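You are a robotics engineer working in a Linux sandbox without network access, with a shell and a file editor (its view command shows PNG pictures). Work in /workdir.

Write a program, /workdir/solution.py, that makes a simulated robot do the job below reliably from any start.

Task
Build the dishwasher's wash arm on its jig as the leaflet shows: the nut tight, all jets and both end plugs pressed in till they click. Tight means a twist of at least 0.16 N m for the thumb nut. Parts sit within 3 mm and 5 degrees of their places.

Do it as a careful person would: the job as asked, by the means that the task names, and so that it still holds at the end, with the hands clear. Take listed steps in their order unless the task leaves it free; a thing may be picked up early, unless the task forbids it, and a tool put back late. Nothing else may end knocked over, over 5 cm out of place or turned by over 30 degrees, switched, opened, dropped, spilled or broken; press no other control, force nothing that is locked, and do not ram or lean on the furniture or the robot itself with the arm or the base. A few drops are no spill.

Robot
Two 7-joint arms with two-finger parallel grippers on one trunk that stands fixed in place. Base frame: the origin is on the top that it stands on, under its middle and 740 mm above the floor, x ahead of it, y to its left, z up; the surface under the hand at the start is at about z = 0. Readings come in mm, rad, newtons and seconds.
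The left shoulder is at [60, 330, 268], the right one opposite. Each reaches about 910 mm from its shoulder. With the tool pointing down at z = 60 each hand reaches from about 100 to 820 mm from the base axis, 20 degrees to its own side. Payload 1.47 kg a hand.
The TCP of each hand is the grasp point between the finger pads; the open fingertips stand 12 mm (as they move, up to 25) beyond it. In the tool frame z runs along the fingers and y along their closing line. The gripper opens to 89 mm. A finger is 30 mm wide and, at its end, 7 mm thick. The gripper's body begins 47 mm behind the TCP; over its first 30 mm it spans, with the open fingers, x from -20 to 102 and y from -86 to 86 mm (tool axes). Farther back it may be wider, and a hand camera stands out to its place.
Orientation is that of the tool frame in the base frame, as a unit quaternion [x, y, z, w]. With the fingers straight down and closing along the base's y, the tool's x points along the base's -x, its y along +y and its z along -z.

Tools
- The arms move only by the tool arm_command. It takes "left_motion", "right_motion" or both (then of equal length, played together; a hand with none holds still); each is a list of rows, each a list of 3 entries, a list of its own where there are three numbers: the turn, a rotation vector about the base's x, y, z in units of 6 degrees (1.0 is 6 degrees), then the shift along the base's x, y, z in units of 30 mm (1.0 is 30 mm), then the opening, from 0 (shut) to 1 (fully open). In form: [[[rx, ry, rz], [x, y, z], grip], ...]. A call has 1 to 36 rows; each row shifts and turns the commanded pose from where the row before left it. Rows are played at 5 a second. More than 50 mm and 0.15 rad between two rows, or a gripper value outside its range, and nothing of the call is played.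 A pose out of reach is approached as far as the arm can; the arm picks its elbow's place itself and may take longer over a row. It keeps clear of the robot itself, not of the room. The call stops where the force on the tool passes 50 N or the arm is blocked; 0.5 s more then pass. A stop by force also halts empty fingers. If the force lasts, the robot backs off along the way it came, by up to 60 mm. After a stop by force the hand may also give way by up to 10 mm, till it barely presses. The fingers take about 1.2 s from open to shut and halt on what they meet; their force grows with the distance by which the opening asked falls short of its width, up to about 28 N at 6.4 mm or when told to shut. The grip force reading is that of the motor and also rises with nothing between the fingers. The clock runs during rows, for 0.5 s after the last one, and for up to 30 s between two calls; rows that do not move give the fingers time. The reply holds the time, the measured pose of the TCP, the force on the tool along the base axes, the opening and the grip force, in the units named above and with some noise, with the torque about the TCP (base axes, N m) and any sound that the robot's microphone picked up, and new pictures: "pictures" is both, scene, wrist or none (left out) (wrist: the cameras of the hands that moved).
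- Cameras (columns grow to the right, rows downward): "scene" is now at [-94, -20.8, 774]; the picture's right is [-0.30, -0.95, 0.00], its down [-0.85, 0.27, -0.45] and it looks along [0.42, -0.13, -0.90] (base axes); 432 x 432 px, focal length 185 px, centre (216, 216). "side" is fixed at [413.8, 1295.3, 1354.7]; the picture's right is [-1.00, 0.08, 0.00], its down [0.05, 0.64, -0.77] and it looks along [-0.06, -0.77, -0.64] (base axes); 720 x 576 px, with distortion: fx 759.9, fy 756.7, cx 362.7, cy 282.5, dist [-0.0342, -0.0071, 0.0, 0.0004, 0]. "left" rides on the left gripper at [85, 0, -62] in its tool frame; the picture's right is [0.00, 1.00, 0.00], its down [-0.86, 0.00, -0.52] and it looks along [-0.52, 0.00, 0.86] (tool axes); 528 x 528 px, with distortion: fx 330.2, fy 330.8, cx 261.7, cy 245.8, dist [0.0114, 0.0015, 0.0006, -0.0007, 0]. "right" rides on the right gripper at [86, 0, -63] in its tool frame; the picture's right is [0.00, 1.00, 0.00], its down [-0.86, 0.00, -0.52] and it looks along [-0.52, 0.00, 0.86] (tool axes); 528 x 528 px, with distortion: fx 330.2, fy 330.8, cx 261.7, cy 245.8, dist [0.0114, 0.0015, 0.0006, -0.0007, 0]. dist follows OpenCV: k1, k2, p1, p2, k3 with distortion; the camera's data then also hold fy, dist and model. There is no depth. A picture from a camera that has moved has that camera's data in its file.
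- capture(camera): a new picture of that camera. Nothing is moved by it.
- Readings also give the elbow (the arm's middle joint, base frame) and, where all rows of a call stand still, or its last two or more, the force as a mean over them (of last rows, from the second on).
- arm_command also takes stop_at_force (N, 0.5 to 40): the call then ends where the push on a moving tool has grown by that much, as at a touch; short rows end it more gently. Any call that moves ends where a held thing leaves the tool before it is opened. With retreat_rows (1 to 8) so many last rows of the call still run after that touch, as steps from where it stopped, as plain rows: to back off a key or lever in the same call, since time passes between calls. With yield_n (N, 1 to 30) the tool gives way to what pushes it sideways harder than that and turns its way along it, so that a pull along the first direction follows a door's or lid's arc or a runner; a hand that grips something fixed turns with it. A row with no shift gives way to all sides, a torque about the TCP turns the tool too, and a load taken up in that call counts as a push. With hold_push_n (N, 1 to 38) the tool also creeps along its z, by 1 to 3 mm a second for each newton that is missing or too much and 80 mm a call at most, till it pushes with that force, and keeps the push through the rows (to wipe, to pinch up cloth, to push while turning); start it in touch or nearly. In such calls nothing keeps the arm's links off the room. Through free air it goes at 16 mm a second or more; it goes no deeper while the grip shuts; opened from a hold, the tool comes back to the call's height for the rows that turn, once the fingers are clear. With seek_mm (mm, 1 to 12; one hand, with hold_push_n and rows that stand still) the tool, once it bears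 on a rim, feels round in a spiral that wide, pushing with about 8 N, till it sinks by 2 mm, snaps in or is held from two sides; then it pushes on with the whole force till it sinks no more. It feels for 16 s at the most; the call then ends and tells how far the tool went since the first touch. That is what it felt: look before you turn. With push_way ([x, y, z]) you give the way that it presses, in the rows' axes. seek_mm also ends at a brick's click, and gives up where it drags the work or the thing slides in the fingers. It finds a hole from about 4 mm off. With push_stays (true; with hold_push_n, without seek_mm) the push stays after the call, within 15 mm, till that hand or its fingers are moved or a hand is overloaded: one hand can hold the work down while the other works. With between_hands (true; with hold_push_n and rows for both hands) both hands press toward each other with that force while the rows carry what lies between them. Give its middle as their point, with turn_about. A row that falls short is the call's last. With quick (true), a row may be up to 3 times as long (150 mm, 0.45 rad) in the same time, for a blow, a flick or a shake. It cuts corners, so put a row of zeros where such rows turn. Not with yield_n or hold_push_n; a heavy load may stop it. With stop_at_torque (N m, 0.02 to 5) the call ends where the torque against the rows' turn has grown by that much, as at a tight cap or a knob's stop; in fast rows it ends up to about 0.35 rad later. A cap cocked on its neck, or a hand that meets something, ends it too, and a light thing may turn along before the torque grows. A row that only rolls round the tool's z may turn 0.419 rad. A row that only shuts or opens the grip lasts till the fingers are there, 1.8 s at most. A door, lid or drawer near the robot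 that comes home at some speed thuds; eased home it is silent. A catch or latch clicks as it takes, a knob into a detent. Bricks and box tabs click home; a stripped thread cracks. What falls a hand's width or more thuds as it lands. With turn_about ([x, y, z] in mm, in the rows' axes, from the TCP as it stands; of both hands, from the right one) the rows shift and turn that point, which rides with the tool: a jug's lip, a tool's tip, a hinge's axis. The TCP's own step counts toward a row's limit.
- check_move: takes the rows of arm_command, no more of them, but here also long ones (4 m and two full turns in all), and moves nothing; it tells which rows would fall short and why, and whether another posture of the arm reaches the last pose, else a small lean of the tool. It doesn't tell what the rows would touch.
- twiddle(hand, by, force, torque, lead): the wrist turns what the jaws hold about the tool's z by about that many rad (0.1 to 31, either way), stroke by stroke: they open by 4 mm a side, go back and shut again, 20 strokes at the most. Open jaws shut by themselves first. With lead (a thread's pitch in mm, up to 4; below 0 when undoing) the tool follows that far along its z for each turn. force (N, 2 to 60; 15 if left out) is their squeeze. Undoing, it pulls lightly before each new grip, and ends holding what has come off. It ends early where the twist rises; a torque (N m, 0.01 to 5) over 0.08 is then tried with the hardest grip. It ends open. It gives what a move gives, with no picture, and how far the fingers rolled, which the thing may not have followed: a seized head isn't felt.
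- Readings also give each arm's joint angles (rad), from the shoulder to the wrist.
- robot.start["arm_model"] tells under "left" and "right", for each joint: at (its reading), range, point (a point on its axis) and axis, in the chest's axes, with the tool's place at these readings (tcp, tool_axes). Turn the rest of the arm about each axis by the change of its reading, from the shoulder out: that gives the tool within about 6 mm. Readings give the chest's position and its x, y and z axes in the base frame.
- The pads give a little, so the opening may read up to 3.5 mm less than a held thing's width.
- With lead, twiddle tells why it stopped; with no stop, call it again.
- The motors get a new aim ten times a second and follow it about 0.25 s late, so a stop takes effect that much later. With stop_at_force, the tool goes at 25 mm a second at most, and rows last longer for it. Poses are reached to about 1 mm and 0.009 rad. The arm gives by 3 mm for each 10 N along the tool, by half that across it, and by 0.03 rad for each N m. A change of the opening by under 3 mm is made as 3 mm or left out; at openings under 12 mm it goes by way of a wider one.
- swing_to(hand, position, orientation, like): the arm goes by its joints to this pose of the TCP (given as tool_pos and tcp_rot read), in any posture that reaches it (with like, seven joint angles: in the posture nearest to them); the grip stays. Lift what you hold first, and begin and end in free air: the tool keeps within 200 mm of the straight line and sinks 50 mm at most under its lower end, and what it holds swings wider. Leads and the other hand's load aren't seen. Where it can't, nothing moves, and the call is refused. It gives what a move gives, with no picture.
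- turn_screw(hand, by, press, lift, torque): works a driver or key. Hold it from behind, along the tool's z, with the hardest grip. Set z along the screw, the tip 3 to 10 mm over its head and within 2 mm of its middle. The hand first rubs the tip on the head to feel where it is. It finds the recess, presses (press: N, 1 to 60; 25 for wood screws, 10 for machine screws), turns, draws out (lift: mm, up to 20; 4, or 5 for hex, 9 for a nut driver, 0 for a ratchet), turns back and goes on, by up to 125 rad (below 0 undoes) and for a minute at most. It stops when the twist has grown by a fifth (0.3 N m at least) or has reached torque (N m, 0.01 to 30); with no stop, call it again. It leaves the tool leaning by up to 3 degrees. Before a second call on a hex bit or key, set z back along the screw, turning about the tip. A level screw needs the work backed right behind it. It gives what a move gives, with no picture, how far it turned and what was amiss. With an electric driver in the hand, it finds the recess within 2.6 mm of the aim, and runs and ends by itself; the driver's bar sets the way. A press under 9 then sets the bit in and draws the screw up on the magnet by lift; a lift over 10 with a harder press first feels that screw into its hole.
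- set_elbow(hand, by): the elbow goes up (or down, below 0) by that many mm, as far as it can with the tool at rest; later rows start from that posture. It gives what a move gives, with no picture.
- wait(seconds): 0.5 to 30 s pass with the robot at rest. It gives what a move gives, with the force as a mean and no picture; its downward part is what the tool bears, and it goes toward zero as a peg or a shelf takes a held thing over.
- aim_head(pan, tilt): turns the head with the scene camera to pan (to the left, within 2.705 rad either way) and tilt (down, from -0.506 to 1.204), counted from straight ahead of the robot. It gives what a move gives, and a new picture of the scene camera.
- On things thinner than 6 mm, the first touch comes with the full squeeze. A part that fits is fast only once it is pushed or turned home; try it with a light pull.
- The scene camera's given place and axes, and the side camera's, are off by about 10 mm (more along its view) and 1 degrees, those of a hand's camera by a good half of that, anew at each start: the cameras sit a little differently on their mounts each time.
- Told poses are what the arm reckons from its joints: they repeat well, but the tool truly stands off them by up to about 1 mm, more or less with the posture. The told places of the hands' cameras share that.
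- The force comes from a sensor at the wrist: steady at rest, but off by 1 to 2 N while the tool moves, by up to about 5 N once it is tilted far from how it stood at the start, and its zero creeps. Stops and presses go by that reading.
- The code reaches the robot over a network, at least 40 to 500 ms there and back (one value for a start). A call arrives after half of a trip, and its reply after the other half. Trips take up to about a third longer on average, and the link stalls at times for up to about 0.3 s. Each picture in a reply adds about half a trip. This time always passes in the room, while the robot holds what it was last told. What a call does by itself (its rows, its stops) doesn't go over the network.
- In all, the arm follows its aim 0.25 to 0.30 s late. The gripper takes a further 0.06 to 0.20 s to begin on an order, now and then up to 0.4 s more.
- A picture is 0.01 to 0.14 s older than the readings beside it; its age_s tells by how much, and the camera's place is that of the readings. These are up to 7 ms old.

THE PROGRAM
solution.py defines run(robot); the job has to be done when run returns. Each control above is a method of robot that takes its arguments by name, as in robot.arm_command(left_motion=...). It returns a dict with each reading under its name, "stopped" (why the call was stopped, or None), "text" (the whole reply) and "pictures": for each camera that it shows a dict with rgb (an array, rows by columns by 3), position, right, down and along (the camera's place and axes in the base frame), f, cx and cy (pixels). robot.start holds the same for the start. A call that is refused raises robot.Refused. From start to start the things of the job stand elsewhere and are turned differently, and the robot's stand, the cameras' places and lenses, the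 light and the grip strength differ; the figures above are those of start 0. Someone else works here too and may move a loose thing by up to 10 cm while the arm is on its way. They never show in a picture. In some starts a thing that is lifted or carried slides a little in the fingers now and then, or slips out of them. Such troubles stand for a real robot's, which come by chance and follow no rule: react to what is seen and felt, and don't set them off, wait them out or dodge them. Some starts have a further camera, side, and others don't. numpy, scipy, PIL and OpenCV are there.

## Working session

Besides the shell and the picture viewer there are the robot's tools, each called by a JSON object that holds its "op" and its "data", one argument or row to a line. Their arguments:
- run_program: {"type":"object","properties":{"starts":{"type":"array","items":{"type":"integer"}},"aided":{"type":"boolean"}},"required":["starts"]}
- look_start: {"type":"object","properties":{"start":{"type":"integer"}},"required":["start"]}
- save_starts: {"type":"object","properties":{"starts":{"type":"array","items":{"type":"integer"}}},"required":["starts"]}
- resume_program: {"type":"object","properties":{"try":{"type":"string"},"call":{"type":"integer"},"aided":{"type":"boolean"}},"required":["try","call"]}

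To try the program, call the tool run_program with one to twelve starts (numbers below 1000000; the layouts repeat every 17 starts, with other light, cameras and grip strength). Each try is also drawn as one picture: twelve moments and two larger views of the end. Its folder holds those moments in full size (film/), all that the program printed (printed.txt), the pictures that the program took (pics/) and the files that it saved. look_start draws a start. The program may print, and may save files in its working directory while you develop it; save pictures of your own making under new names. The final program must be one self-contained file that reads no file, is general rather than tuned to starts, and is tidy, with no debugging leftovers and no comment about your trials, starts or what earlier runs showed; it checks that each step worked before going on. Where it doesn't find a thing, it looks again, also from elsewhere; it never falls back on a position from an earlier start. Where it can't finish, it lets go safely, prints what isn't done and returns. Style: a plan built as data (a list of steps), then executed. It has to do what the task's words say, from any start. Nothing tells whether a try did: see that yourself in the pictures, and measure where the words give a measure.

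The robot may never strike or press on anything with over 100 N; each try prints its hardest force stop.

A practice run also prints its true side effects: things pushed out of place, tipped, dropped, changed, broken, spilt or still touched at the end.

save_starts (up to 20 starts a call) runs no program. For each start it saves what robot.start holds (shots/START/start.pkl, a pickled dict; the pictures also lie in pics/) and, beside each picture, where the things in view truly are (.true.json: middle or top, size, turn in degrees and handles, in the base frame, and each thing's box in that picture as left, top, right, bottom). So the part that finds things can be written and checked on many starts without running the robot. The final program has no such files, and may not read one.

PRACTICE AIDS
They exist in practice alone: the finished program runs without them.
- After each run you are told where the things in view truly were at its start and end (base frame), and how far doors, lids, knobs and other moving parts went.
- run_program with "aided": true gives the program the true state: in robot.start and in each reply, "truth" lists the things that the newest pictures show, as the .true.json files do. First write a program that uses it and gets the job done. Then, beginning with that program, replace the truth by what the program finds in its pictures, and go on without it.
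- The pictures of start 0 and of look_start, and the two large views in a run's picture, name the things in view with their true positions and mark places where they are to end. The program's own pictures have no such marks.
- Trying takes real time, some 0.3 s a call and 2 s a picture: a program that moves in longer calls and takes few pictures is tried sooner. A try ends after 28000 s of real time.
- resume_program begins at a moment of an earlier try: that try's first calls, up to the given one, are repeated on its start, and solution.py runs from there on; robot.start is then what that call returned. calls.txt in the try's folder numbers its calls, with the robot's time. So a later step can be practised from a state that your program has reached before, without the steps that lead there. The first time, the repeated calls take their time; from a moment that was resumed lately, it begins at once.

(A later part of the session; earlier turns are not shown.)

```bash
cd /workdir && cat dev/t0.py dev/t1.py dev/t2.py dev/lay.py mont.py pv2.py; ls runs | tail -30; ls runs/008_start1; nproc
```

```text
import sys,pickle,glob,time,os
sys.path.insert(0,'/workdir'); sys.path.insert(0,'/workdir/dev')
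for f in ('p1','p2','p3'): exec(compile(open(f'/workdir/dev/{f}.py').read(),f,'exec'))
from mont import mont
import lay
np.set_printoptions(precision=2,suppress=True,linewidth=170)
def load(f,mount=np.zeros(6)):
    d=pickle.load(open(f,'rb')); v=View(d,Pose(d['tool_pos'],Rotation.from_quat(d['tcp_rot']).as_matrix()),d['width'],mount); v.rgb=d['rgb']; v.truth=d.get('truth'); return v
def show(v,masks=(),gamma=0.7):
    im=(255*(v.rgb[:,:,::-1]/255.)**gamma).astype(np.uint8).copy()
    for m,c in zip(masks,[(0,255,255),(0,0,255),(0,255,0),(255,0,255),(255,255,0)]*9):
        cv2.drawContours(im,cv2.findContours(m.astype(np.uint8),cv2.RETR_LIST,cv2.CHAIN_APPROX_NONE)[0],-1,c,1)
    return cv2.rotate(im,cv2.ROTATE_180)
from t0 import *
M={}
for s in (1,3,6,8,9,12,13,15):
    t=time.time(); d=f'/workdir/runs/008_start{s}'; T=lay.things(s)
    S={n:load(f'{d}/{n}.pkl') for n in 's0 s1 s2 s3 c0 c1 c2 c3'.split()}
    arm,seen=find_wash_arm(S['s2'],0)
    if arm is None: print(s,'no arm'); continue
    sg=[(v,find_wash_arm(v,0,arm)[1]) for v in S.values()]
    pose,mount,res=adjust([x for x in sg if x[1]],arm,np.zeros(6),True)
    A=[x for x in T if x['name']=='wash arm'][0]
    print(s,[len(x[1]) for x in sg],'err',pose.p-[*A['centre'][:2],0],round((bearing(pose.R[:,0])-A['yaw'])%180-90,1),'mount',mount,'res %.2f'%res)
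    S={n:load(f'{d}/{n}.pkl',mount) for n in S}; M[s]=mount
    jig=find_jig(list(S.values()),pose.p)
    print('   jig',None if jig is None else (jig.p,round(bearing(jig.R[:,0]),2)),'t %.1f'%(time.time()-t))
    L=[x for x in T if 'leaflet' in x['name'] and x['centre'][1]<100][0]; foot=flat_pose(*L['centre'][:2],0,L['yaw']+90)*Pose([-96,0,0])
    o=[]
    for c in('blue','orange'):
      for n in ('s3',):
        v=S[n]
        for box,mid,px in blobs((v.evidence(c)>0.03)&~v.fingers,150):
            sheet=foot*Pose(R=turn([0,27,0])); r=v.on_level(mid,0)-v.camera.p; k=(sheet.p-v.camera.p)@sheet.R[:,0]/(r@sheet.R[:,0]); q=foot.inverse()(v.camera.p+k*r)
            if abs(q[1])<210 and q[2]>0: o.append((c[0],q.round(),int(px.sum())))
    f=find_leaflet(list(S.values())); print('   ',*o,'|',None if f is None else ((foot.inverse()*f).p,round(bearing((foot.inverse()*f).R[:,0]),1)))
pickle.dump(M,open('/workdir/dev/mounts.pkl','wb'))
from t0 import *
M=pickle.load(open('/workdir/dev/mounts.pkl','rb')); ims=[]
for s in (1,3,6,8,9,12,13,15):
    t=time.time(); d=f'/workdir/runs/008_start{s}'; T=lay.things(s)
    S={n:load(f'{d}/{n}.pkl',M[s]) for n in 's0 s1 s2 s3 c0 c1 c2 c3'.split()}
    J=[x['centre'] for x in T if 'jet' in x['name']]; jig=flat_pose(min(p[0] for p in J)+81,max(p[1] for p in J)+268,0,0)
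    L=[x for x in T if 'leaflet' in x['name'] and x['centre'][1]<100][0]; foot=flat_pose(*L['centre'][:2],0,L['yaw']+90)*Pose([-96,0,0])
    f=find_leaflet([S[n] for n in ('s0','s2','s3','c0')]); print(s,'leaf',None if f is None else ((foot.inverse()*f).p,round(bearing((foot.inverse()*f).R[:,0]),1)))
    sheet=(foot*Pose(R=turn([0,27,0])))(corners((0,-212,0),(1,212,300)))
    for n in ('s0','s1','s2','s3'):
        v=S[n]; hid=v.fingers|v.paint([sheet],2); o=[]; masks=[]
        for k in (RING,NUT,PLUG):
            h=hid|v.paint([jig(p) for p in JIG_PIECES],2) if k is PLUG else hid
            for m,p in find_parts(v,k,h,lambda p:[0.0]):
                if m<0.5: continue
                c=Part(k,p).middle; tt=min([x for x in T+v.truth if x['name']==k.name],key=lambda x:np.linalg.norm(c-x['centre']))
                e=c-tt['centre']; masks.append(v.paint([p(q) for q in k.pieces()]))
                o.append(f"{k.name[:2]} {m:.2f} e{np.linalg.norm(e[:2]):.1f}"+(f" y{wrap(bearing(-p.axis)-tt['yaw']-90):.0f}" if k is PLUG else '')+(' ODD' if Part(k,p).lying!=(k is PLUG) else '')+(f' at{c.round()}' if np.linalg.norm(e)>8 else ''))
        print('  ',n,' | '.join(o))
        if s in(3,15) and n in('s0','s1'): ims.append(show(v,[h]+masks))
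    v=load(f'{d}/tray.pkl'); o=[]
    for k in (BLUE_JET,ORANGE_JET):
        for m,p in find_parts(v,k,v.fingers,lambda p:[TRAY_TOP]): o.append(f"{k.name[0]}{m:.2f}{'L' if p.axis[2]<.9 else ''}")
    print('   tray',*o,'t %.1f'%(time.time()-t))
mont(ims,'/workdir/v/a.png',4,440)
import pickle, json, glob, numpy as np
def things(s):
    th={}
    for f in glob.glob(f'/workdir/shots/{s}/pics/*.true.json'):
        for t in json.load(open(f))['things']: th[(t['name'],tuple(t['centre']))]=t
    return list(th.values())
if __name__=='__main__':
  print(sorted({t['name'] for s in range(17) for t in things(s)}))
  for s in range(17):
    T=things(s); J=[t for t in T if 'jet' in t['name']]
    jx=min(t['centre'][0] for t in J)+81; jy=max(t['centre'][1] for t in J)+268
    o=f'{s:2d} jig({jx:.0f},{jy:.0f}) '
    for t in sorted(T,key=lambda t:t['name']):
        n=t['name']; c=t['centre']
        k={'wash arm':'A','bearing ring':'r','thumb nut':'N','end plug':'P'}.get(n)
        if k: o+=f"{k}({c[0]-jx:.0f},{c[1]-jy:.0f}"+(f",{(t['yaw']+90+180)%360-180:.0f}" if k in'AP' else '')+') '
        elif 'leaflet' in n and c[1]<100: o+=f"L({c[0]-96-jx:.0f},{c[1]-jy:.0f},{t['yaw']+90:.0f}) "
    print(o)
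import sys, cv2, numpy as np
def mont(files, out, cols, size=None, labels=None):
    ims=[cv2.imread(f) if isinstance(f,str) else f for f in files]
    if size: ims=[cv2.resize(i,(size,int(size*i.shape[0]/i.shape[1])),interpolation=cv2.INTER_AREA if size<i.shape[1] else cv2.INTER_CUBIC) for i in ims]
    h=max(i.shape[0] for i in ims); w=max(i.shape[1] for i in ims)
    rows=(len(ims)+cols-1)//cols
    M=np.zeros((rows*h,cols*w,3),np.uint8)
    for k,i in enumerate(ims):
        r,c=divmod(k,cols); M[r*h:r*h+i.shape[0],c*w:c*w+i.shape[1]]=i
        if labels: cv2.putText(M,str(labels[k]),(c*w+4,r*h+16),0,0.55,(0,255,255),2)
    cv2.imwrite(out,M)
if __name__=='__main__':
    import os
    mont(sys.argv[4:],sys.argv[1],int(sys.argv[2]),int(sys.argv[3]),[os.path.basename(f)[:-4] for f in sys.argv[4:]])
import sys,pickle,cv2,numpy as np
from mont import mont
cols=int(sys.argv[1]); size=int(sys.argv[2]); names=sys.argv[3:]
ims=[cv2.rotate(pickle.load(open(f'runs/{n}.pkl','rb'))['rgb'][:,:,::-1].copy(),cv2.ROTATE_180) for n in names]
mont(ims,'v/a.png',cols,size,names)
002_start5
003_start0
004_start0
005_start0
006_start0
007_start0
008_start1
008_start12
008_start13
008_start15
008_start3
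008_start6
008_start8
008_start9
009_start12
010_start15
011_start15
012_start17
012_start18
012_start19
012_start20
012_start21
012_start22
012_start23
012_start24
012_start25
012_start26
c0.pkl
c1.pkl
c2.pkl
c3.pkl
calls.txt
film
film.png
pics
printed.txt
s0.pkl
s1.pkl
s2.pkl
s3.pkl
solution.py
tray.pkl
2
```

View /workdir/start0/pics/000_side.png

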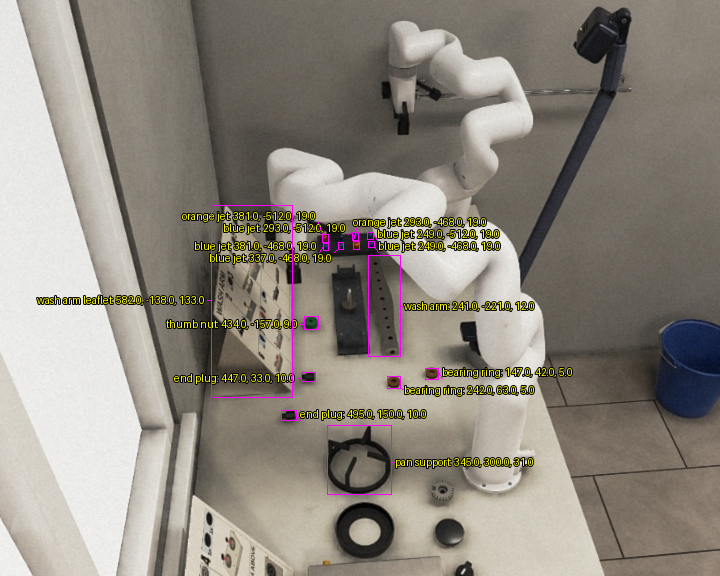

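View /workdir/start0/pics/000_scene.png

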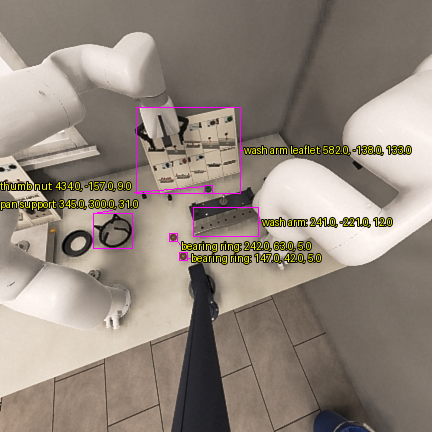

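```bash
cd /workdir/dev && python3 lay.py; time python3 t1.py
```

```text
['bearing ring', 'blue jet', 'end plug', 'orange jet', 'pan support', 'thumb nut', 'wash arm', 'wash arm leaflet']
 0 jig(330,-200) r(-88,263) r(-183,242) P(117,233,-4) P(165,350,5) N(104,43) A(-89,-21,2) L(156,62,0) 
 1 jig(380,-200) r(-92,226) r(-275,227) P(59,221,-24) P(90,300,-5) N(83,138) A(-166,-5,16) L(138,109,3) 
 2 jig(380,-250) r(14,302) r(-166,288) P(155,219,-56) P(65,265,-9) N(-88,179) A(-174,8,175) L(110,-61,-2) 
 3 jig(330,-200) r(54,166) r(-135,275) P(-57,148,2) P(16,371,42) N(151,329) A(-145,-8,-2) L(119,14,3) 
 4 jig(330,-200) r(-198,185) r(-5,242) P(143,290,5) P(72,376,-13) N(95,61) A(-103,-14,-3) L(145,2,-2) 
 5 jig(380,-200) r(-44,219) r(-189,256) P(72,264,-44) P(76,330,35) N(-57,285) A(-129,-31,11) L(114,-67,10) 
 6 jig(380,-250) r(-144,338) r(-199,60) P(11,197,-15) P(93,211,11) N(84,70) A(-96,4,-4) L(140,-26,3) 
 7 jig(380,-250) r(-155,337) r(-25,281) P(16,188,-61) P(55,249,-1) N(-114,258) A(-143,-30,15) L(109,68,-2) 
 8 jig(380,-250) r(-44,374) r(-274,200) P(63,278,-6) P(172,344,11) N(73,130) A(-148,-33,-13) L(132,-47,3) 
 9 jig(380,-200) r(36,247) r(-140,202) P(20,180,-14) P(40,360,65) N(269,271) A(-112,-38,9) L(105,-51,-2) 
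10 jig(330,-200) r(-160,229) r(-53,216) P(96,275,-10) P(163,264,-2) N(-97,281) A(-117,-30,-3) L(113,-21,0) 
11 jig(380,-250) r(-86,363) r(46,200) P(-65,195,-36) P(76,366,1) N(85,127) A(-167,17,-169) L(131,27,0) 
12 jig(380,-250) r(-307,144) r(56,251) P(-17,208,-33) P(80,336,4) N(71,128) A(-134,-16,-169) L(128,2,4) 
13 jig(330,-200) r(-215,117) r(154,346) P(169,170,-14) P(114,232,-8) N(-38,254) A(-100,-35,-5) L(141,-96,-2) 
14 jig(380,-250) r(-14,237) r(-42,185) P(67,264,-30) P(71,364,58) N(79,181) A(-151,-4,-1) L(149,41,-1) 
15 jig(380,-250) r(-102,275) r(-197,86) P(1,175,-4) P(101,316,26) N(-96,368) A(-87,-36,-1) L(128,63,-1) 
16 jig(330,-200) r(-144,204) r(140,319) P(93,263,-26) P(69,326,50) N(-92,309) A(-133,-38,4) L(107,-8,6) 
1 [0, 0, 9, 3, 9, 6, 9, 6] err [ 0.32  0.22 -0.18] 0.1 mount [ 0.27 -4.85 -9.99 -0.57 -0.4  -0.13] res 0.11
   jig (array([ 379.98, -199.71,   -0.21]), np.float64(0.03)) t 1.3
    ('b', array([ 59., 134., 116.]), 220) | None
3 [0, 6, 9, 0, 6, 6, 6, 9] err [ 0.51 -0.13 -1.91] -0.3 mount [ 0.83 -0.03 -1.73  0.59  0.06  0.35] res 0.31
   jig (array([ 329.98, -200.04,   -1.77]), np.float64(-0.04)) t 1.3
    ('o', array([ 59.,  54., 116.]), 256) | None
6 [0, 4, 9, 9, 7, 9, 7, 9] err [ 0.76  0.57 -0.24] 0.2 mount [-0.18 -5.54  0.06  0.07 -0.17 -0.07] res 0.18
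   jig (array([ 380.59, -249.58,    0.04]), np.float64(0.08)) t 1.4
    ('b', array([ 60., 136., 117.]), 214) ('o', array([ 59.,  56., 116.]), 225) | None
8 [0, 0, 9, 3, 7, 9, 7, 9] err [ 0.18 -0.28 -0.49] 0.0 mount [ 1.7   5.56 -2.64 -0.19  0.2   0.33] res 0.19
   jig (array([ 379.91, -250.22,   -0.35]), np.float64(-0.07)) t 1.3
    ('b', array([ 59., 135., 116.]), 205) ('o', array([ 59.,  55., 116.]), 214) | (array([-0.35, -0.38,  0.  ]), np.float64(0.0))
9 [0, 4, 9, 9, 9, 9, 8, 9] err [ 0.53 -0.77 -0.36] 0.4 mount [ 0.    0.46 -1.88 -0.47  0.42 -0.26] res 0.20
   jig (array([ 380.42, -200.51,    0.1 ]), np.float64(-0.12)) t 1.4
    ('b', array([ 59., 134., 116.]), 231) ('o', array([ 59.,  54., 116.]), 258) | None
12 [0, 0, 9, 4, 9, 9, 8, 8] err [-0.1   0.05 -0.33] -0.1 mount [ 0.92  0.91  9.11  0.08 -0.26 -0.21] res 0.17
   jig (array([ 379.52, -250.38,   -0.09]), np.float64(-0.06)) t 1.3
    ('b', array([ 59., 135., 116.]), 231) ('o', array([ 59.,  56., 116.]), 248) | (array([-0.8 ,  1.02,  0.  ]), np.float64(-0.6))
13 [0, 5, 9, 0, 7, 9, 8, 9] err [ 0.25 -0.51 -0.17] 0.1 mount [ 1.96  7.07 -7.82 -0.11 -0.28  0.46] res 0.13
   jig (array([ 329.95, -200.02,    0.14]), np.float64(-0.04)) t 1.3
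    ('b', array([ 59., 135., 117.]), 242) ('o', array([ 59.,  56., 116.]), 258) | (array([-0.12,  1.19,  0.  ]), np.float64(-0.6))
15 [0, 3, 9, 8, 7, 9, 7, 8] err [ 0.6   1.28 -0.73] -0.3 mount [-1.3  -3.79 -6.   -0.21  0.    0.22] res 0.26
   jig (array([ 380.28, -248.95,   -0.48]), np.float64(-0.09)) t 1.3
    ('o', array([ 59.,  56., 116.]), 213) | None
real	0m11.135s
user	0m12.804s
sys	0m0.132s
```

```bash
cd /workdir && python3 pv2.py 4 400 008_start3/s0 008_start3/s1 008_start3/s2 008_start3/s3 008_start3/c0 008_start3/c1 008_start3/c2 008_start3/c3 008_start3/tray 008_start15/s0 008_start15/s1 008_start15/s3
```

```text
(no output)
```

View /workdir/v/a.png

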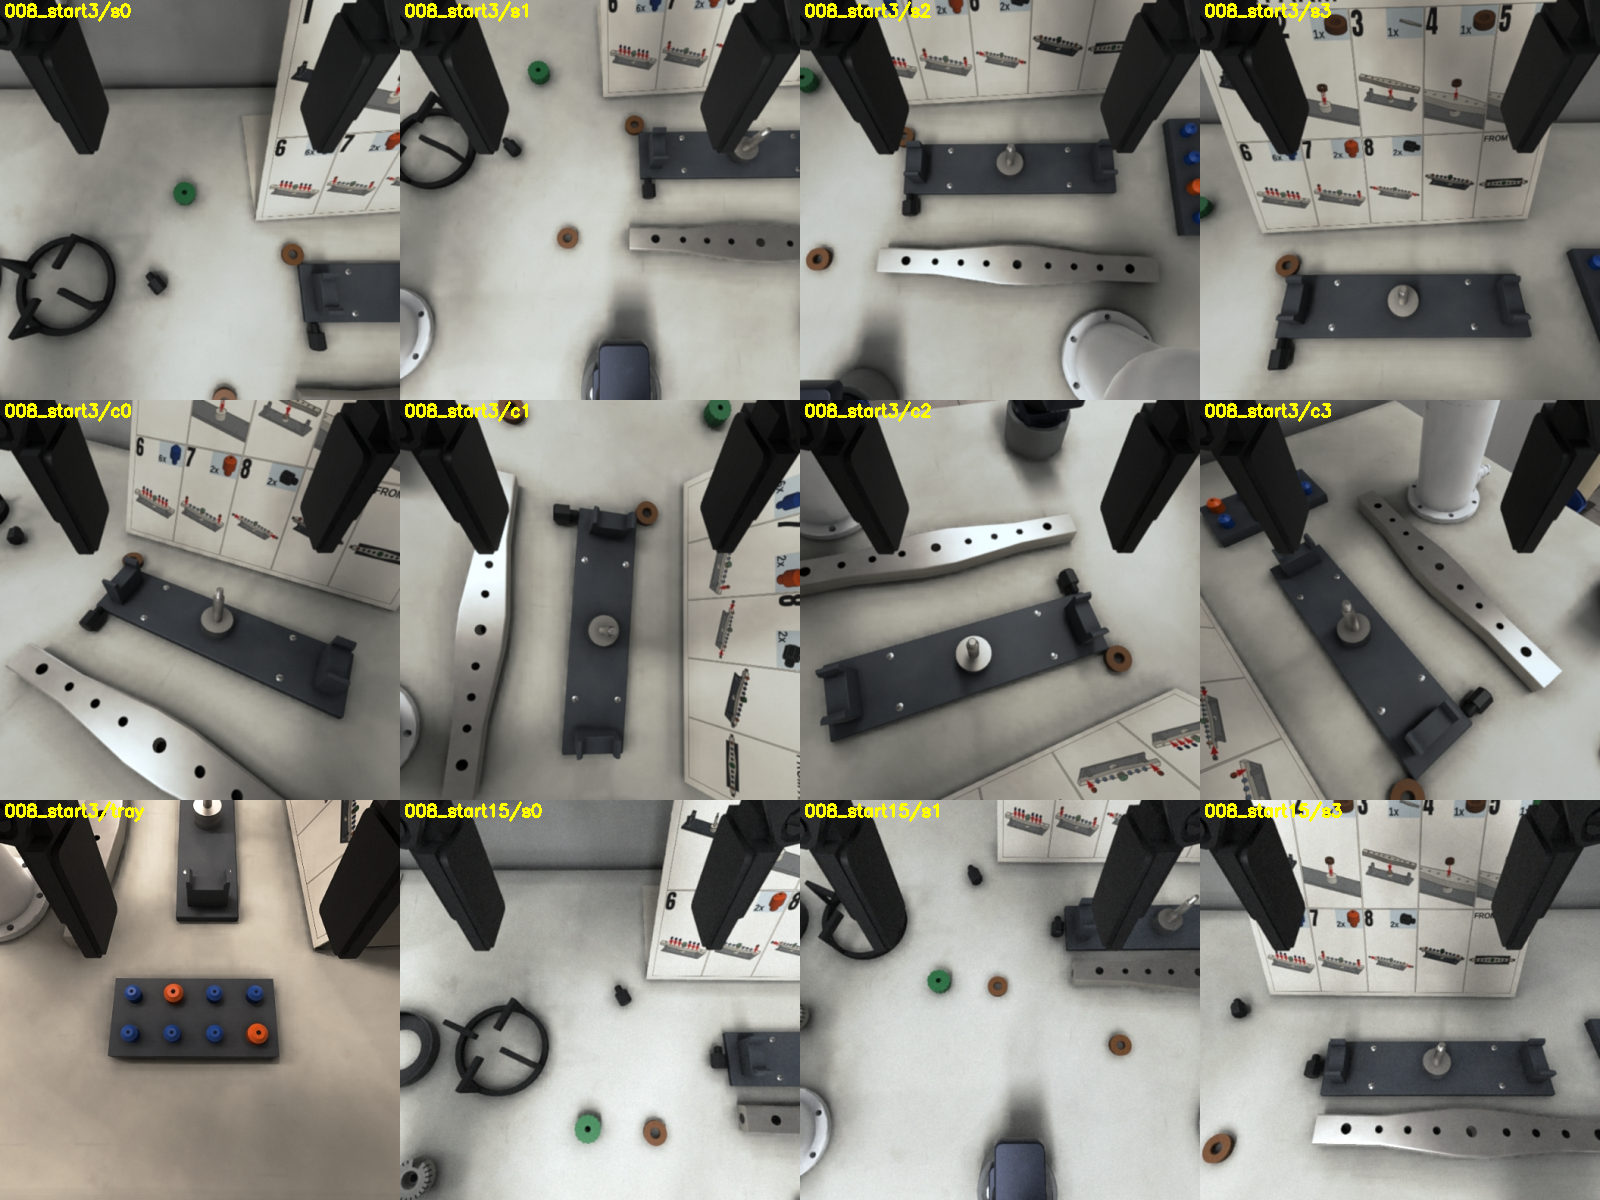

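```bash
cd /workdir
for s in 17 22 24 25 26; do echo "== $s"; grep -E '^(!!|check)' runs/012_start$s/log.txt | grep -nE '!!' | cut -c1-260; done; grep -E '^#' runs/012_start22/log.txt | sed -n '20,48p' | cut -c1-200
```

```text
== 17
1:!! bad width bearing ring 0.0
2:!! MOVED bearing ring [-40.  31.   0.] axis [0. 0. 1.] [0. 0. 1.] tilt 0
14:!! DROP blue jet tcp [ -67.7 -265.3  118.2] from [  51. -268.   16.] dt 8.2 -> {'([(22.0), (-321.0), (25.0)], 90, 163.0)'}
17:!! touch on descent blue jet [ 0.  -0.1 14.3]
18:!! bad width blue jet 0.0
19:!! touch on descent blue jet [ 0.8  0.  14.4]
20:!! bad width blue jet 0.0
21:!! touch on descent blue jet [ 0.7 -0.1 14.5]
22:!! bad width blue jet 0.0
23:!! TROUBLE pick failed
24:!! touch on descent blue jet [ 0.4 -0.4 14.4]
25:!! bad width blue jet 0.0
26:!! touch on descent blue jet [ 0.7 -1.  14.4]
27:!! bad width blue jet 0.0
28:!! touch on descent blue jet [ 1.6 -0.5 14.5]
29:!! bad width blue jet 0.0
30:!! TROUBLE pick failed
31:!! touch on descent blue jet [-0.2 -0.9 14. ]
32:!! bad width blue jet 0.0
33:!! touch on descent blue jet [ 0.5  0.3 14.3]
34:!! bad width blue jet 0.0
35:!! touch on descent blue jet [ 0.3 -0.7 14.3]
36:!! bad width blue jet 0.0
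37:!! TROUBLE pick failed
40:!! touch on descent orange jet [ 0.1  0.2 14.1]
41:!! bad width orange jet 0.0
42:!! touch on descent orange jet [ 0.   0.4 14.2]
43:!! bad width orange jet 0.0
44:!! touch on descent orange jet [ 0.8 -0.5 13.9]
45:!! bad width orange jet 0.0
46:!! TROUBLE pick failed
51:!! rim end plug 10.379826099043385
== 22
25:!! rim orange jet 9.002978041944715
30:!! SLID end plug hover [-2.   1.  -0.6] tilt 90 yaw 0.0 w 20.3
== 24
2:!! relocated end plug
6:!! Traceback (most recent call last):
== 25
1:!! bad width bearing ring 0.0
2:!! MOVED bearing ring [63.  1.  0.] axis [0. 0. 1.] [0. 0. 1.] tilt 0
13:!! no snap blue jet -2.100091766515135 [-0.2  0.2  1.1]
== 26
2:!! relocated end plug
7:!! SLID wash arm hover [0.9 0.1 3.1] tilt 0 yaw -90.0 w 54.0
32:!! Traceback (most recent call last):
#28 42.2 l arm_c n6  p[ 250.4 -231.7  117.4] a[100.7   0.3  -0. ] F[-0.2  0.3  0.1] w68.4 j[ 1.1  0.5  0.2  1.6 -0.1  1.  -0.1] left joints allow a turn about the tool's z of: [3.491, -3.665]
#29 capture {'camera': 'left'}
#30 43.9 l arm_c n3  p[ 251.4 -230.9   53.1] a[100.9   0.2  -0. ] F[-0.4  0.2  0.1] w68.0 j[ 1.1  0.6  0.2  1.7 -0.1  0.8 -0.1] left joints allow a turn about the tool's z of: [3.491, -3.665]
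#31 46.4 l arm_c n9 {'stop_at_force': 6} p[ 250.8 -231.1   24.5] a[100.9   0.1  -0.1] F[-0.2  0.1  0.6] w68.4 j[ 1.1  0.7  0.2  1.7 -0.2  0.8 -0. ] left joints allow a turn about the tool's z of: [3.4
#32 48.4 l arm_c n3  p[ 250.9 -231.1   24.8] a[100.9  -0.   -0.2] F[-0.3  0.1  0.8] w54.0 j[ 1.1  0.7  0.2  1.7 -0.2  0.8 -0. ] left joints allow a turn about the tool's z of: [3.491, -3.665]
#33 capture {'camera': 'left'}
#34 50.2 l arm_c n4  p[ 250.7 -230.7  118.1] a[100.9   0.1  -0.1] F[-0.1  0.2 -2.9] w54.0 j[ 1.1  0.5  0.2  1.7 -0.1  1.  -0.1] left joints allow a turn about the tool's z of: [3.491, -3.665]
#36 52.6 l arm_c n6  p[ 380.1 -200.2  124.6] a[90.  -0.3  0. ] F[ 0.   0.3 -3.2] w54.0 j[ 0.9  0.6  0.2  1.5 -0.1  1.  -0.5] left joints allow a turn about the tool's z of: [2.793, -3.84]
#37 capture {'camera': 'left'}
#38 54.0 l arm_c n2  p[ 380.2 -200.6  119.4] a[90.   0.2 -0.2] F[-0.1  0.2 -2.9] w54.0 j[ 0.9  0.6  0.2  1.5 -0.1  1.  -0.5] left joints allow a turn about the tool's z of: [2.793, -3.84]
#39 55.1 l arm_c n2  p[ 380.1 -199.6  117.8] a[89.5  0.2 -0.1] F[-0.6  0.3 -3.4] w54.0 j[ 0.9  0.6  0.2  1.5 -0.1  1.  -0.5] left joints allow a turn about the tool's z of: [2.793, -4.014]
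#40 56.3 l arm_c n2  p[ 379.9 -200.6  118.8] a[90.  -0.3  0. ] F[-0.1  0.4 -3.4] w54.0 j[ 0.9  0.6  0.2  1.5 -0.1  1.  -0.5] left joints allow a turn about the tool's z of: [2.967, -4.014]
#41 57.4 l arm_c n2  p[ 379.8 -199.8  119.8] a[90.   0.1 -0.6] F[ 0.2  0.3 -3.3] w54.0 j[ 0.9  0.6  0.2  1.5 -0.1  1.  -0.5] left joints allow a turn about the tool's z of: [2.967, -4.014]
#42 58.6 l arm_c n2  p[ 380.6 -199.8  118.2] a[89.6 -0.2 -0. ] F[ 0.   0.3 -2.7] w54.0 j[ 0.9  0.6  0.2  1.5 -0.1  1.  -0.5] left joints allow a turn about the tool's z of: [2.793, -3.84]
#43 62.7 l arm_c n16 {'stop_at_force': 5} p[ 380.1 -200.6   63.8] a[89.6 -0.2 -0. ] F[ 0.2  0.4 -1.9] w54.0 j[ 0.9  0.7  0.2  1.6 -0.2  0.9 -0.5] left joints allow a turn about the tool's z of: [2.967
#44 64.4 l arm_c n3  p[ 380.1 -200.6   63.7] a[89.6 -0.2 -0. ] F[-0.1  0.2  0. ] w65.5 j[ 0.9  0.7  0.2  1.6 -0.2  0.9 -0.5] left joints allow a turn about the tool's z of: [2.967, -4.014]
#45 65.7 l arm_c n3  p[ 380.1 -200.6  118.3] a[89.6 -0.2 -0. ] F[-0.2  0.5  0.3] w65.5 j[ 0.9  0.6  0.2  1.5 -0.1  1.  -0.5] left joints allow a turn about the tool's z of: [2.967, -3.84]
#48 70.1 l arm_c n11  p[191.7  56.3 117.7] a[90.1  0.2 -0.1] F[0.  0.5 0.1] w44.5 j[ 0.8 -0.4  0.3  2.8  0.2  0.8 -0.6] left joints allow a turn about the tool's z of: [3.491, -4.363]
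#49 capture {'camera': 'left'}
#50 71.8 l arm_c n3  p[190.3  55.3  55.6] a[90.2 -0.  -0.2] F[-0.1  0.5  0.2] w44.5 j[ 0.8 -0.2  0.3  2.8  0.1  0.5 -0.5] left joints allow a turn about the tool's z of: [2.618, -4.363]
#51 72.9 l arm_c n2  p[191.8  56.4  54.4] a[89.7  0.  -0.2] F[0.1 0.3 0.2] w44.5 j[ 0.8 -0.2  0.3  2.8  0.1  0.5 -0.5] left joints allow a turn about the tool's z of: [2.618, -4.363]
#52 74.0 l arm_c n2  p[190.6  56.1  55.4] a[90.  -0.3  0.3] F[0.  0.6 0. ] w44.5 j[ 0.8 -0.2  0.3  2.8  0.1  0.5 -0.6] left joints allow a turn about the tool's z of: [2.618, -4.363]
#53 75.2 l arm_c n2  p[190.8  56.3  54.1] a[90.   0.2  0.2] F[-0.1  0.4  0. ] w44.5 j[ 0.8 -0.2  0.3  2.8  0.1  0.5 -0.5] left joints allow a turn about the tool's z of: [2.618, -4.363]
#54 76.3 l arm_c n2  p[191.1  55.8  55.7] a[90.   0.1 -0.4] F[-0.3  0.8  0.1] w44.5 j[ 0.8 -0.2  0.3  2.8  0.1  0.5 -0.5] left joints allow a turn about the tool's z of: [2.618, -4.363]
#55 78.8 l arm_c n9 {'stop_at_force': 6} p[191.  56.  27.] a[90.   0.1 -0.2] F[0.2 0.3 0.2] w44.5 j[ 0.8 -0.1  0.3  2.8  0.1  0.4 -0.5] left joints allow a turn about the tool's z of: [2.618, -3.665]
#56 80.7 l arm_c n3  p[191.1  55.9  27.1] a[90.   0.1 -0.2] F[0.  0.3 0.3] w31.9 j[ 0.8 -0.1  0.3  2.8  0.1  0.4 -0.5] left joints allow a turn about the tool's z of: [2.618, -3.665]
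#57 capture {'camera': 'left'}
#58 82.6 l arm_c n4  p[191.1  55.4 117.8] a[90.   0.1 -0.2] F[ 0.   0.5 -0.3] w31.9 j[ 0.9 -0.4  0.3  2.8  0.1  0.8 -0.6] left joints allow a turn about the tool's z of: [3.491, -4.363]
#60 85.8 l arm_c n11  p[ 380.3 -199.3  127. ] a[90.  -0.  -0.3] F[-0.2  0.5  0. ] w31.9 j[ 0.8  0.6  0.2  1.5 -0.2  1.  -0.4] left joints allow a turn about the tool's z of: [2.967, -3.84]
```

```bash
cd /workdir && cat runs/012_start*/log.txt | grep -oE 'heard[^\n]{0,60}' | sed 's/left joints.*//; s/right joints.*//' | sort | uniq -c; cat runs/012_start*/log.txt | grep -oE 'stopped[^\n]{0,200}' | sed -E 's/[0-9.]+/N/g; s/(left|right) joints.*//' | sort | uniq -c | sort -rn | cut -c1-220 | head -20; grep -E 'twidd' runs/012_start18/log.txt | cut -c1-520; grep -E 'seek' runs/012_start*/log.txt | cut -c1-620 | head -5
```

```text
     74 heard: s
    135 stopped i
      9 stopped: the twist at the wrist rose to the torque asked for
      1 stopped']: raise Trouble(r['stopped'])
#113 227.8 l twidd n0 {'hand': 'left', 'by': 31, 'force': 20, 'torque': 0.25, 'lead': 1.25} p[ 380.3 -200.4  105.6] a[-50.6  -0.3   0.5] F[-0.2  0.1  0.3] w53.1 j[ 0.5  0.8  0.8  1.5 -0.6  1.1 -2.7] fingers rolled: 18.151 strokes: 7
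#114 292.0 l twidd n0 {'hand': 'left', 'by': 31, 'force': 20, 'torque': 0.25, 'lead': 1.25} p[ 380.7 -200.6  102.2] a[-61.5   0.2  -0.4] F[ 0.1 -0.2 -0.1] w51.8 j[ 0.4  0.8  0.8  1.5 -0.6  1.1 -2.8] fingers rolled: 15.882 strokes: 6
#115 326.9 l twidd n0 {'hand': 'left', 'by': 31, 'force': 20, 'torque': 0.25, 'lead': 1.25} p[ 380.2 -200.2  101.3] a[89.8  0.2  0.3] F[-0.4  0.  -0.3] w51.8 j[ 0.7  0.7  0.4  1.5 -0.3  1.  -0.4] fingers rolled: 3.211 strokes: 4 stopped: the twist at the wrist rose to the torque asked for
runs/012_start17/log.txt:#412 745.5 r arm_c n3 {'hold_push_n': 10, 'seek_mm': 3, 'push_way': [np.float64(0.0007650771612191013), np.float64(0.9999996923718288), np.float64(-0.00017295428545822586)]} p[ 328.3 -409.8   70.6] a[89.7 -2.4  0.4] F[ 1.7 -1.  -2.2] w20.4 j[-0.5 -0.4  0.2  2.9  0.1  0.6  1.3] right joints allow a turn about the tool's z of: [2.443, -5.236] the right tool went since the first touch: [-1.3, 5.0, 2.3] stopped in row 3 (right hand): it sank and bears again, or is held from two sides; the commanded pose is now the measured one
runs/012_start18/log.txt:#45 72.3 l arm_c n3 {'hold_push_n': 8, 'seek_mm': 3} p[ 380.6 -198.9   56.3] a[89.5 -0.6 -0. ] F[-0.4  0.   1.2] w32.0 j[ 1.   0.7  0.1  1.6 -0.1  0.9 -0.5] left joints allow a turn about the tool's z of: [2.967, -4.014] the left tool went since the first touch: [0.2, 0.9, -0.7] stopped in row 3 (left hand): it sank and bears again, or is held from two sides; the commanded pose is now the measured one
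runs/012_start19/log.txt:#33 64.8 l arm_c n3 {'hold_push_n': 8, 'seek_mm': 3} p[ 380.  -248.6   55.1] a[90.8 -0.7  0.7] F[-0.5 -1.9  7.5] w30.8 j[ 0.9  0.9  0.2  1.3 -0.2  1.  -0.4] left joints allow a turn about the tool's z of: [2.967, -2.793] the left tool went since the first touch: [0.0, 1.3, -1.4]
runs/012_start19/log.txt:#64 98.9 l arm_c n3 {'hold_push_n': 8, 'seek_mm': 3} p[ 379.  -249.5   65.7] a[90.  -1.  -0.8] F[ 0.6 -1.1  0.3] w30.4 j[ 0.9  0.8  0.2  1.3 -0.2  1.  -0.4] left joints allow a turn about the tool's z of: [2.967, -2.967] the left tool went since the first touch: [-0.9, 1.3, 0.2] stopped in row 3 (left hand): it sank and bears again, or is held from two sides; the commanded pose is now the measured one
runs/012_start20/log.txt:#217 521.9 r arm_c n3 {'hold_push_n': 10, 'seek_mm': 3, 'push_way': [np.float64(-0.0), np.float64(-0.0), np.float64(-1.0)]} p[ 328.4 -276.9   90.8] a[90.2 -0.4 -1.9] F[0.8 0.8 0.2] w17.3 j[-0.4 -0.6  0.7  2.9  0.6  0.7  1.4] right joints allow a turn about the tool's z of: [2.094, -5.585] the right tool went since the first touch: [-2.1, 0.3, -1.2] heard: snap stopped in row 3 (right hand): it sank and bears again, or is held from two sides; the commanded pose is now the measured one
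```

```bash
cd /workdir && sed -E 's/(left|right) joints allow[^]]*\]//; s/ j\[[^]]*\]//' runs/012_start19/log.txt | grep -B3 -A3 'caught' | cut -c1-330; cat runs/012_start*/log.txt | grep -oE 'stopped in row.*' | sed -E 's/[0-9.]+/N/g' | sort | uniq -c | sort -rn | cut -c1-260 | head; grep -h -E 'nut touch|first touch ' runs/012_start*/log.txt | grep -v '^#' | cut -c1-28 | awk '{printf "%s; ", $0}' | sed 's/first touch//g' | sed -E 's/([0-9]\.[0-9])[0-9]+/\1/g'
```

```text
#30 41.7 l arm_c n2  p[ 379.2 -249.4  121. ] a[90.  -0.2  0. ] F[ 0.1  0.2 -0.2] w31.2 
#31 42.8 l arm_c n2  p[ 380.3 -249.7  120.8] a[90.  -0.2  0. ] F[-0.1  0.4 -0.1] w31.2 
#32 45.1 l arm_c n18 {'stop_at_force': 5} p[ 380.1 -250.    96.2] a[90.  -0.1  0.1] F[ 0.2  0.4 -0.1] w31.2  stopped in row 8 (left hand): the force on the tool changed by as much as was asked; the commanded pose now lies on the row's line, as far along as the tool got
!! caught bearing ring 39.49999999999999
#33 64.8 l arm_c n3 {'hold_push_n': 8, 'seek_mm': 3} p[ 380.  -248.6   55.1] a[90.8 -0.7  0.7] F[-0.5 -1.9  7.5] w30.8  the left tool went since the first touch: [0.0, 1.3, -1.4]
#34 65.9 l arm_c n2 {'stop_at_force': 5} p[ 379.9 -248.7   55.1] a[90.8 -0.8  0.3] F[-1.2 -0.6 10.6] w30.8 
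#35 68.1 l arm_c n3  p[ 380.  -248.7   55.1] a[90.8 -0.8  0.5] F[ 0.2 -0.2 -0.3] w42.9 
--
check bearing ring hover [ 0.7 -0.8 -0.4] 0 -163.0 30.4
#62 88.2 l arm_c n2  p[ 379.7 -250.5  120.8] a[89.8 -0.   0. ] F[0.4 0.3 0.3] w30.4 
#63 90.6 l arm_c n10 {'stop_at_force': 5} p[ 379.8 -250.8   96.9] a[89.8 -0.   0. ] F[ 0.   0.1 -0.5] w30.4  stopped in row 9 (left hand): the force on the tool changed by as much as was asked; the commanded pose now lies on the row's line, as far along as the tool got
!! caught bearing ring 7.0
#64 98.9 l arm_c n3 {'hold_push_n': 8, 'seek_mm': 3} p[ 379.  -249.5   65.7] a[90.  -1.  -0.8] F[ 0.6 -1.1  0.3] w30.4  the left tool went since the first touch: [-0.9, 1.3, 0.2] stopped in row 3 (left hand): it sank and bears again, or is held from two sides; the commanded pose is now the measured one
#65 101.0 l arm_c n7 {'stop_at_force': 5} p[ 379.  -249.8   87.4] a[90.  -1.  -0.8] F[-0.4 -0.1  0. ] w30.4 
#66 102.7 l arm_c n3  p[ 379.1 -249.8   87.3] a[90.  -1.  -0.8] F[-0.4  0.   0.1] w42.9 
     82 stopped in row N (right hand): the force on the tool changed by as much as was asked; the commanded pose now lies on the row's line, as far along as the tool got
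     38 stopped in row N (left hand): the force on the tool changed by as much as was asked; the commanded pose now lies on the row's line, as far along as the tool got
      8 stopped in row N (right hand): it sank and bears again, or is held from two sides; the commanded pose is now the measured one
      3 stopped in row N (left hand): it sank and bears again, or is held from two sides; the commanded pose is now the measured one
      2 stopped in row N (right hand): the arm was blocked (forearm on something outside); the commanded pose is now the measured one
      1 stopped in row N (right hand): the held thing left the tool; the commanded pose is now the measured one
      1 stopped in row N (left hand): the held thing left the tool; the commanded pose is now the measured one
nut touch [ 0.3 -0.1  8.7];  3.0;  1.3;  2.1;  7.8;  10.3; nut touch [0.2 0.1 8.5];  2.0;  1.9;  2.1;  2.4;  1.6;  2.0;  1.9;  7.9;  7.0;  9.3; nut touch [-0.4 -0.2  8.7];  2.1;  2.6;  2.0;  2.4;  2.0;  1.3;  1.3;  1.9;  1.3;  1.9; nut touch [-0.5 -0.3  8.4];  1.5;  1.7;  2.2;  1.7;  8.2;  8.6;  1.7;  8.2;  8.5;  10.9; nut touch [0.  0.3 9. ];  1.3;  2.1;  1.6;  8.0;  1.8;  1.4;  1.6;  1.3;  10.2;  8.3; nut touch [ 0.1 -0.2  8.9];  1.3;  1.5;  7.8;  2.2;  2.0;  1.5;  1.5;  9.0;  8.8;  7.2; nut touch [0.3 0.2 8.4];  2.7;  1.3;  2.2;  1.6;  1.6;  1.3;  2.0;  2.2;  5.6; nut touch [ 0.1 -0.8  8.6];  1.9;  1.3;  2.1;  1.8;  1.8;  2.0;  2.3;  2.2;  8.4;  8.5; nut touch [-0.2  0.4  8.5];  1.7;  2.3;  1.7;  1.3;  1.7;  1.8;  2.3;  2.1;  8.8;  8.4; 
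```

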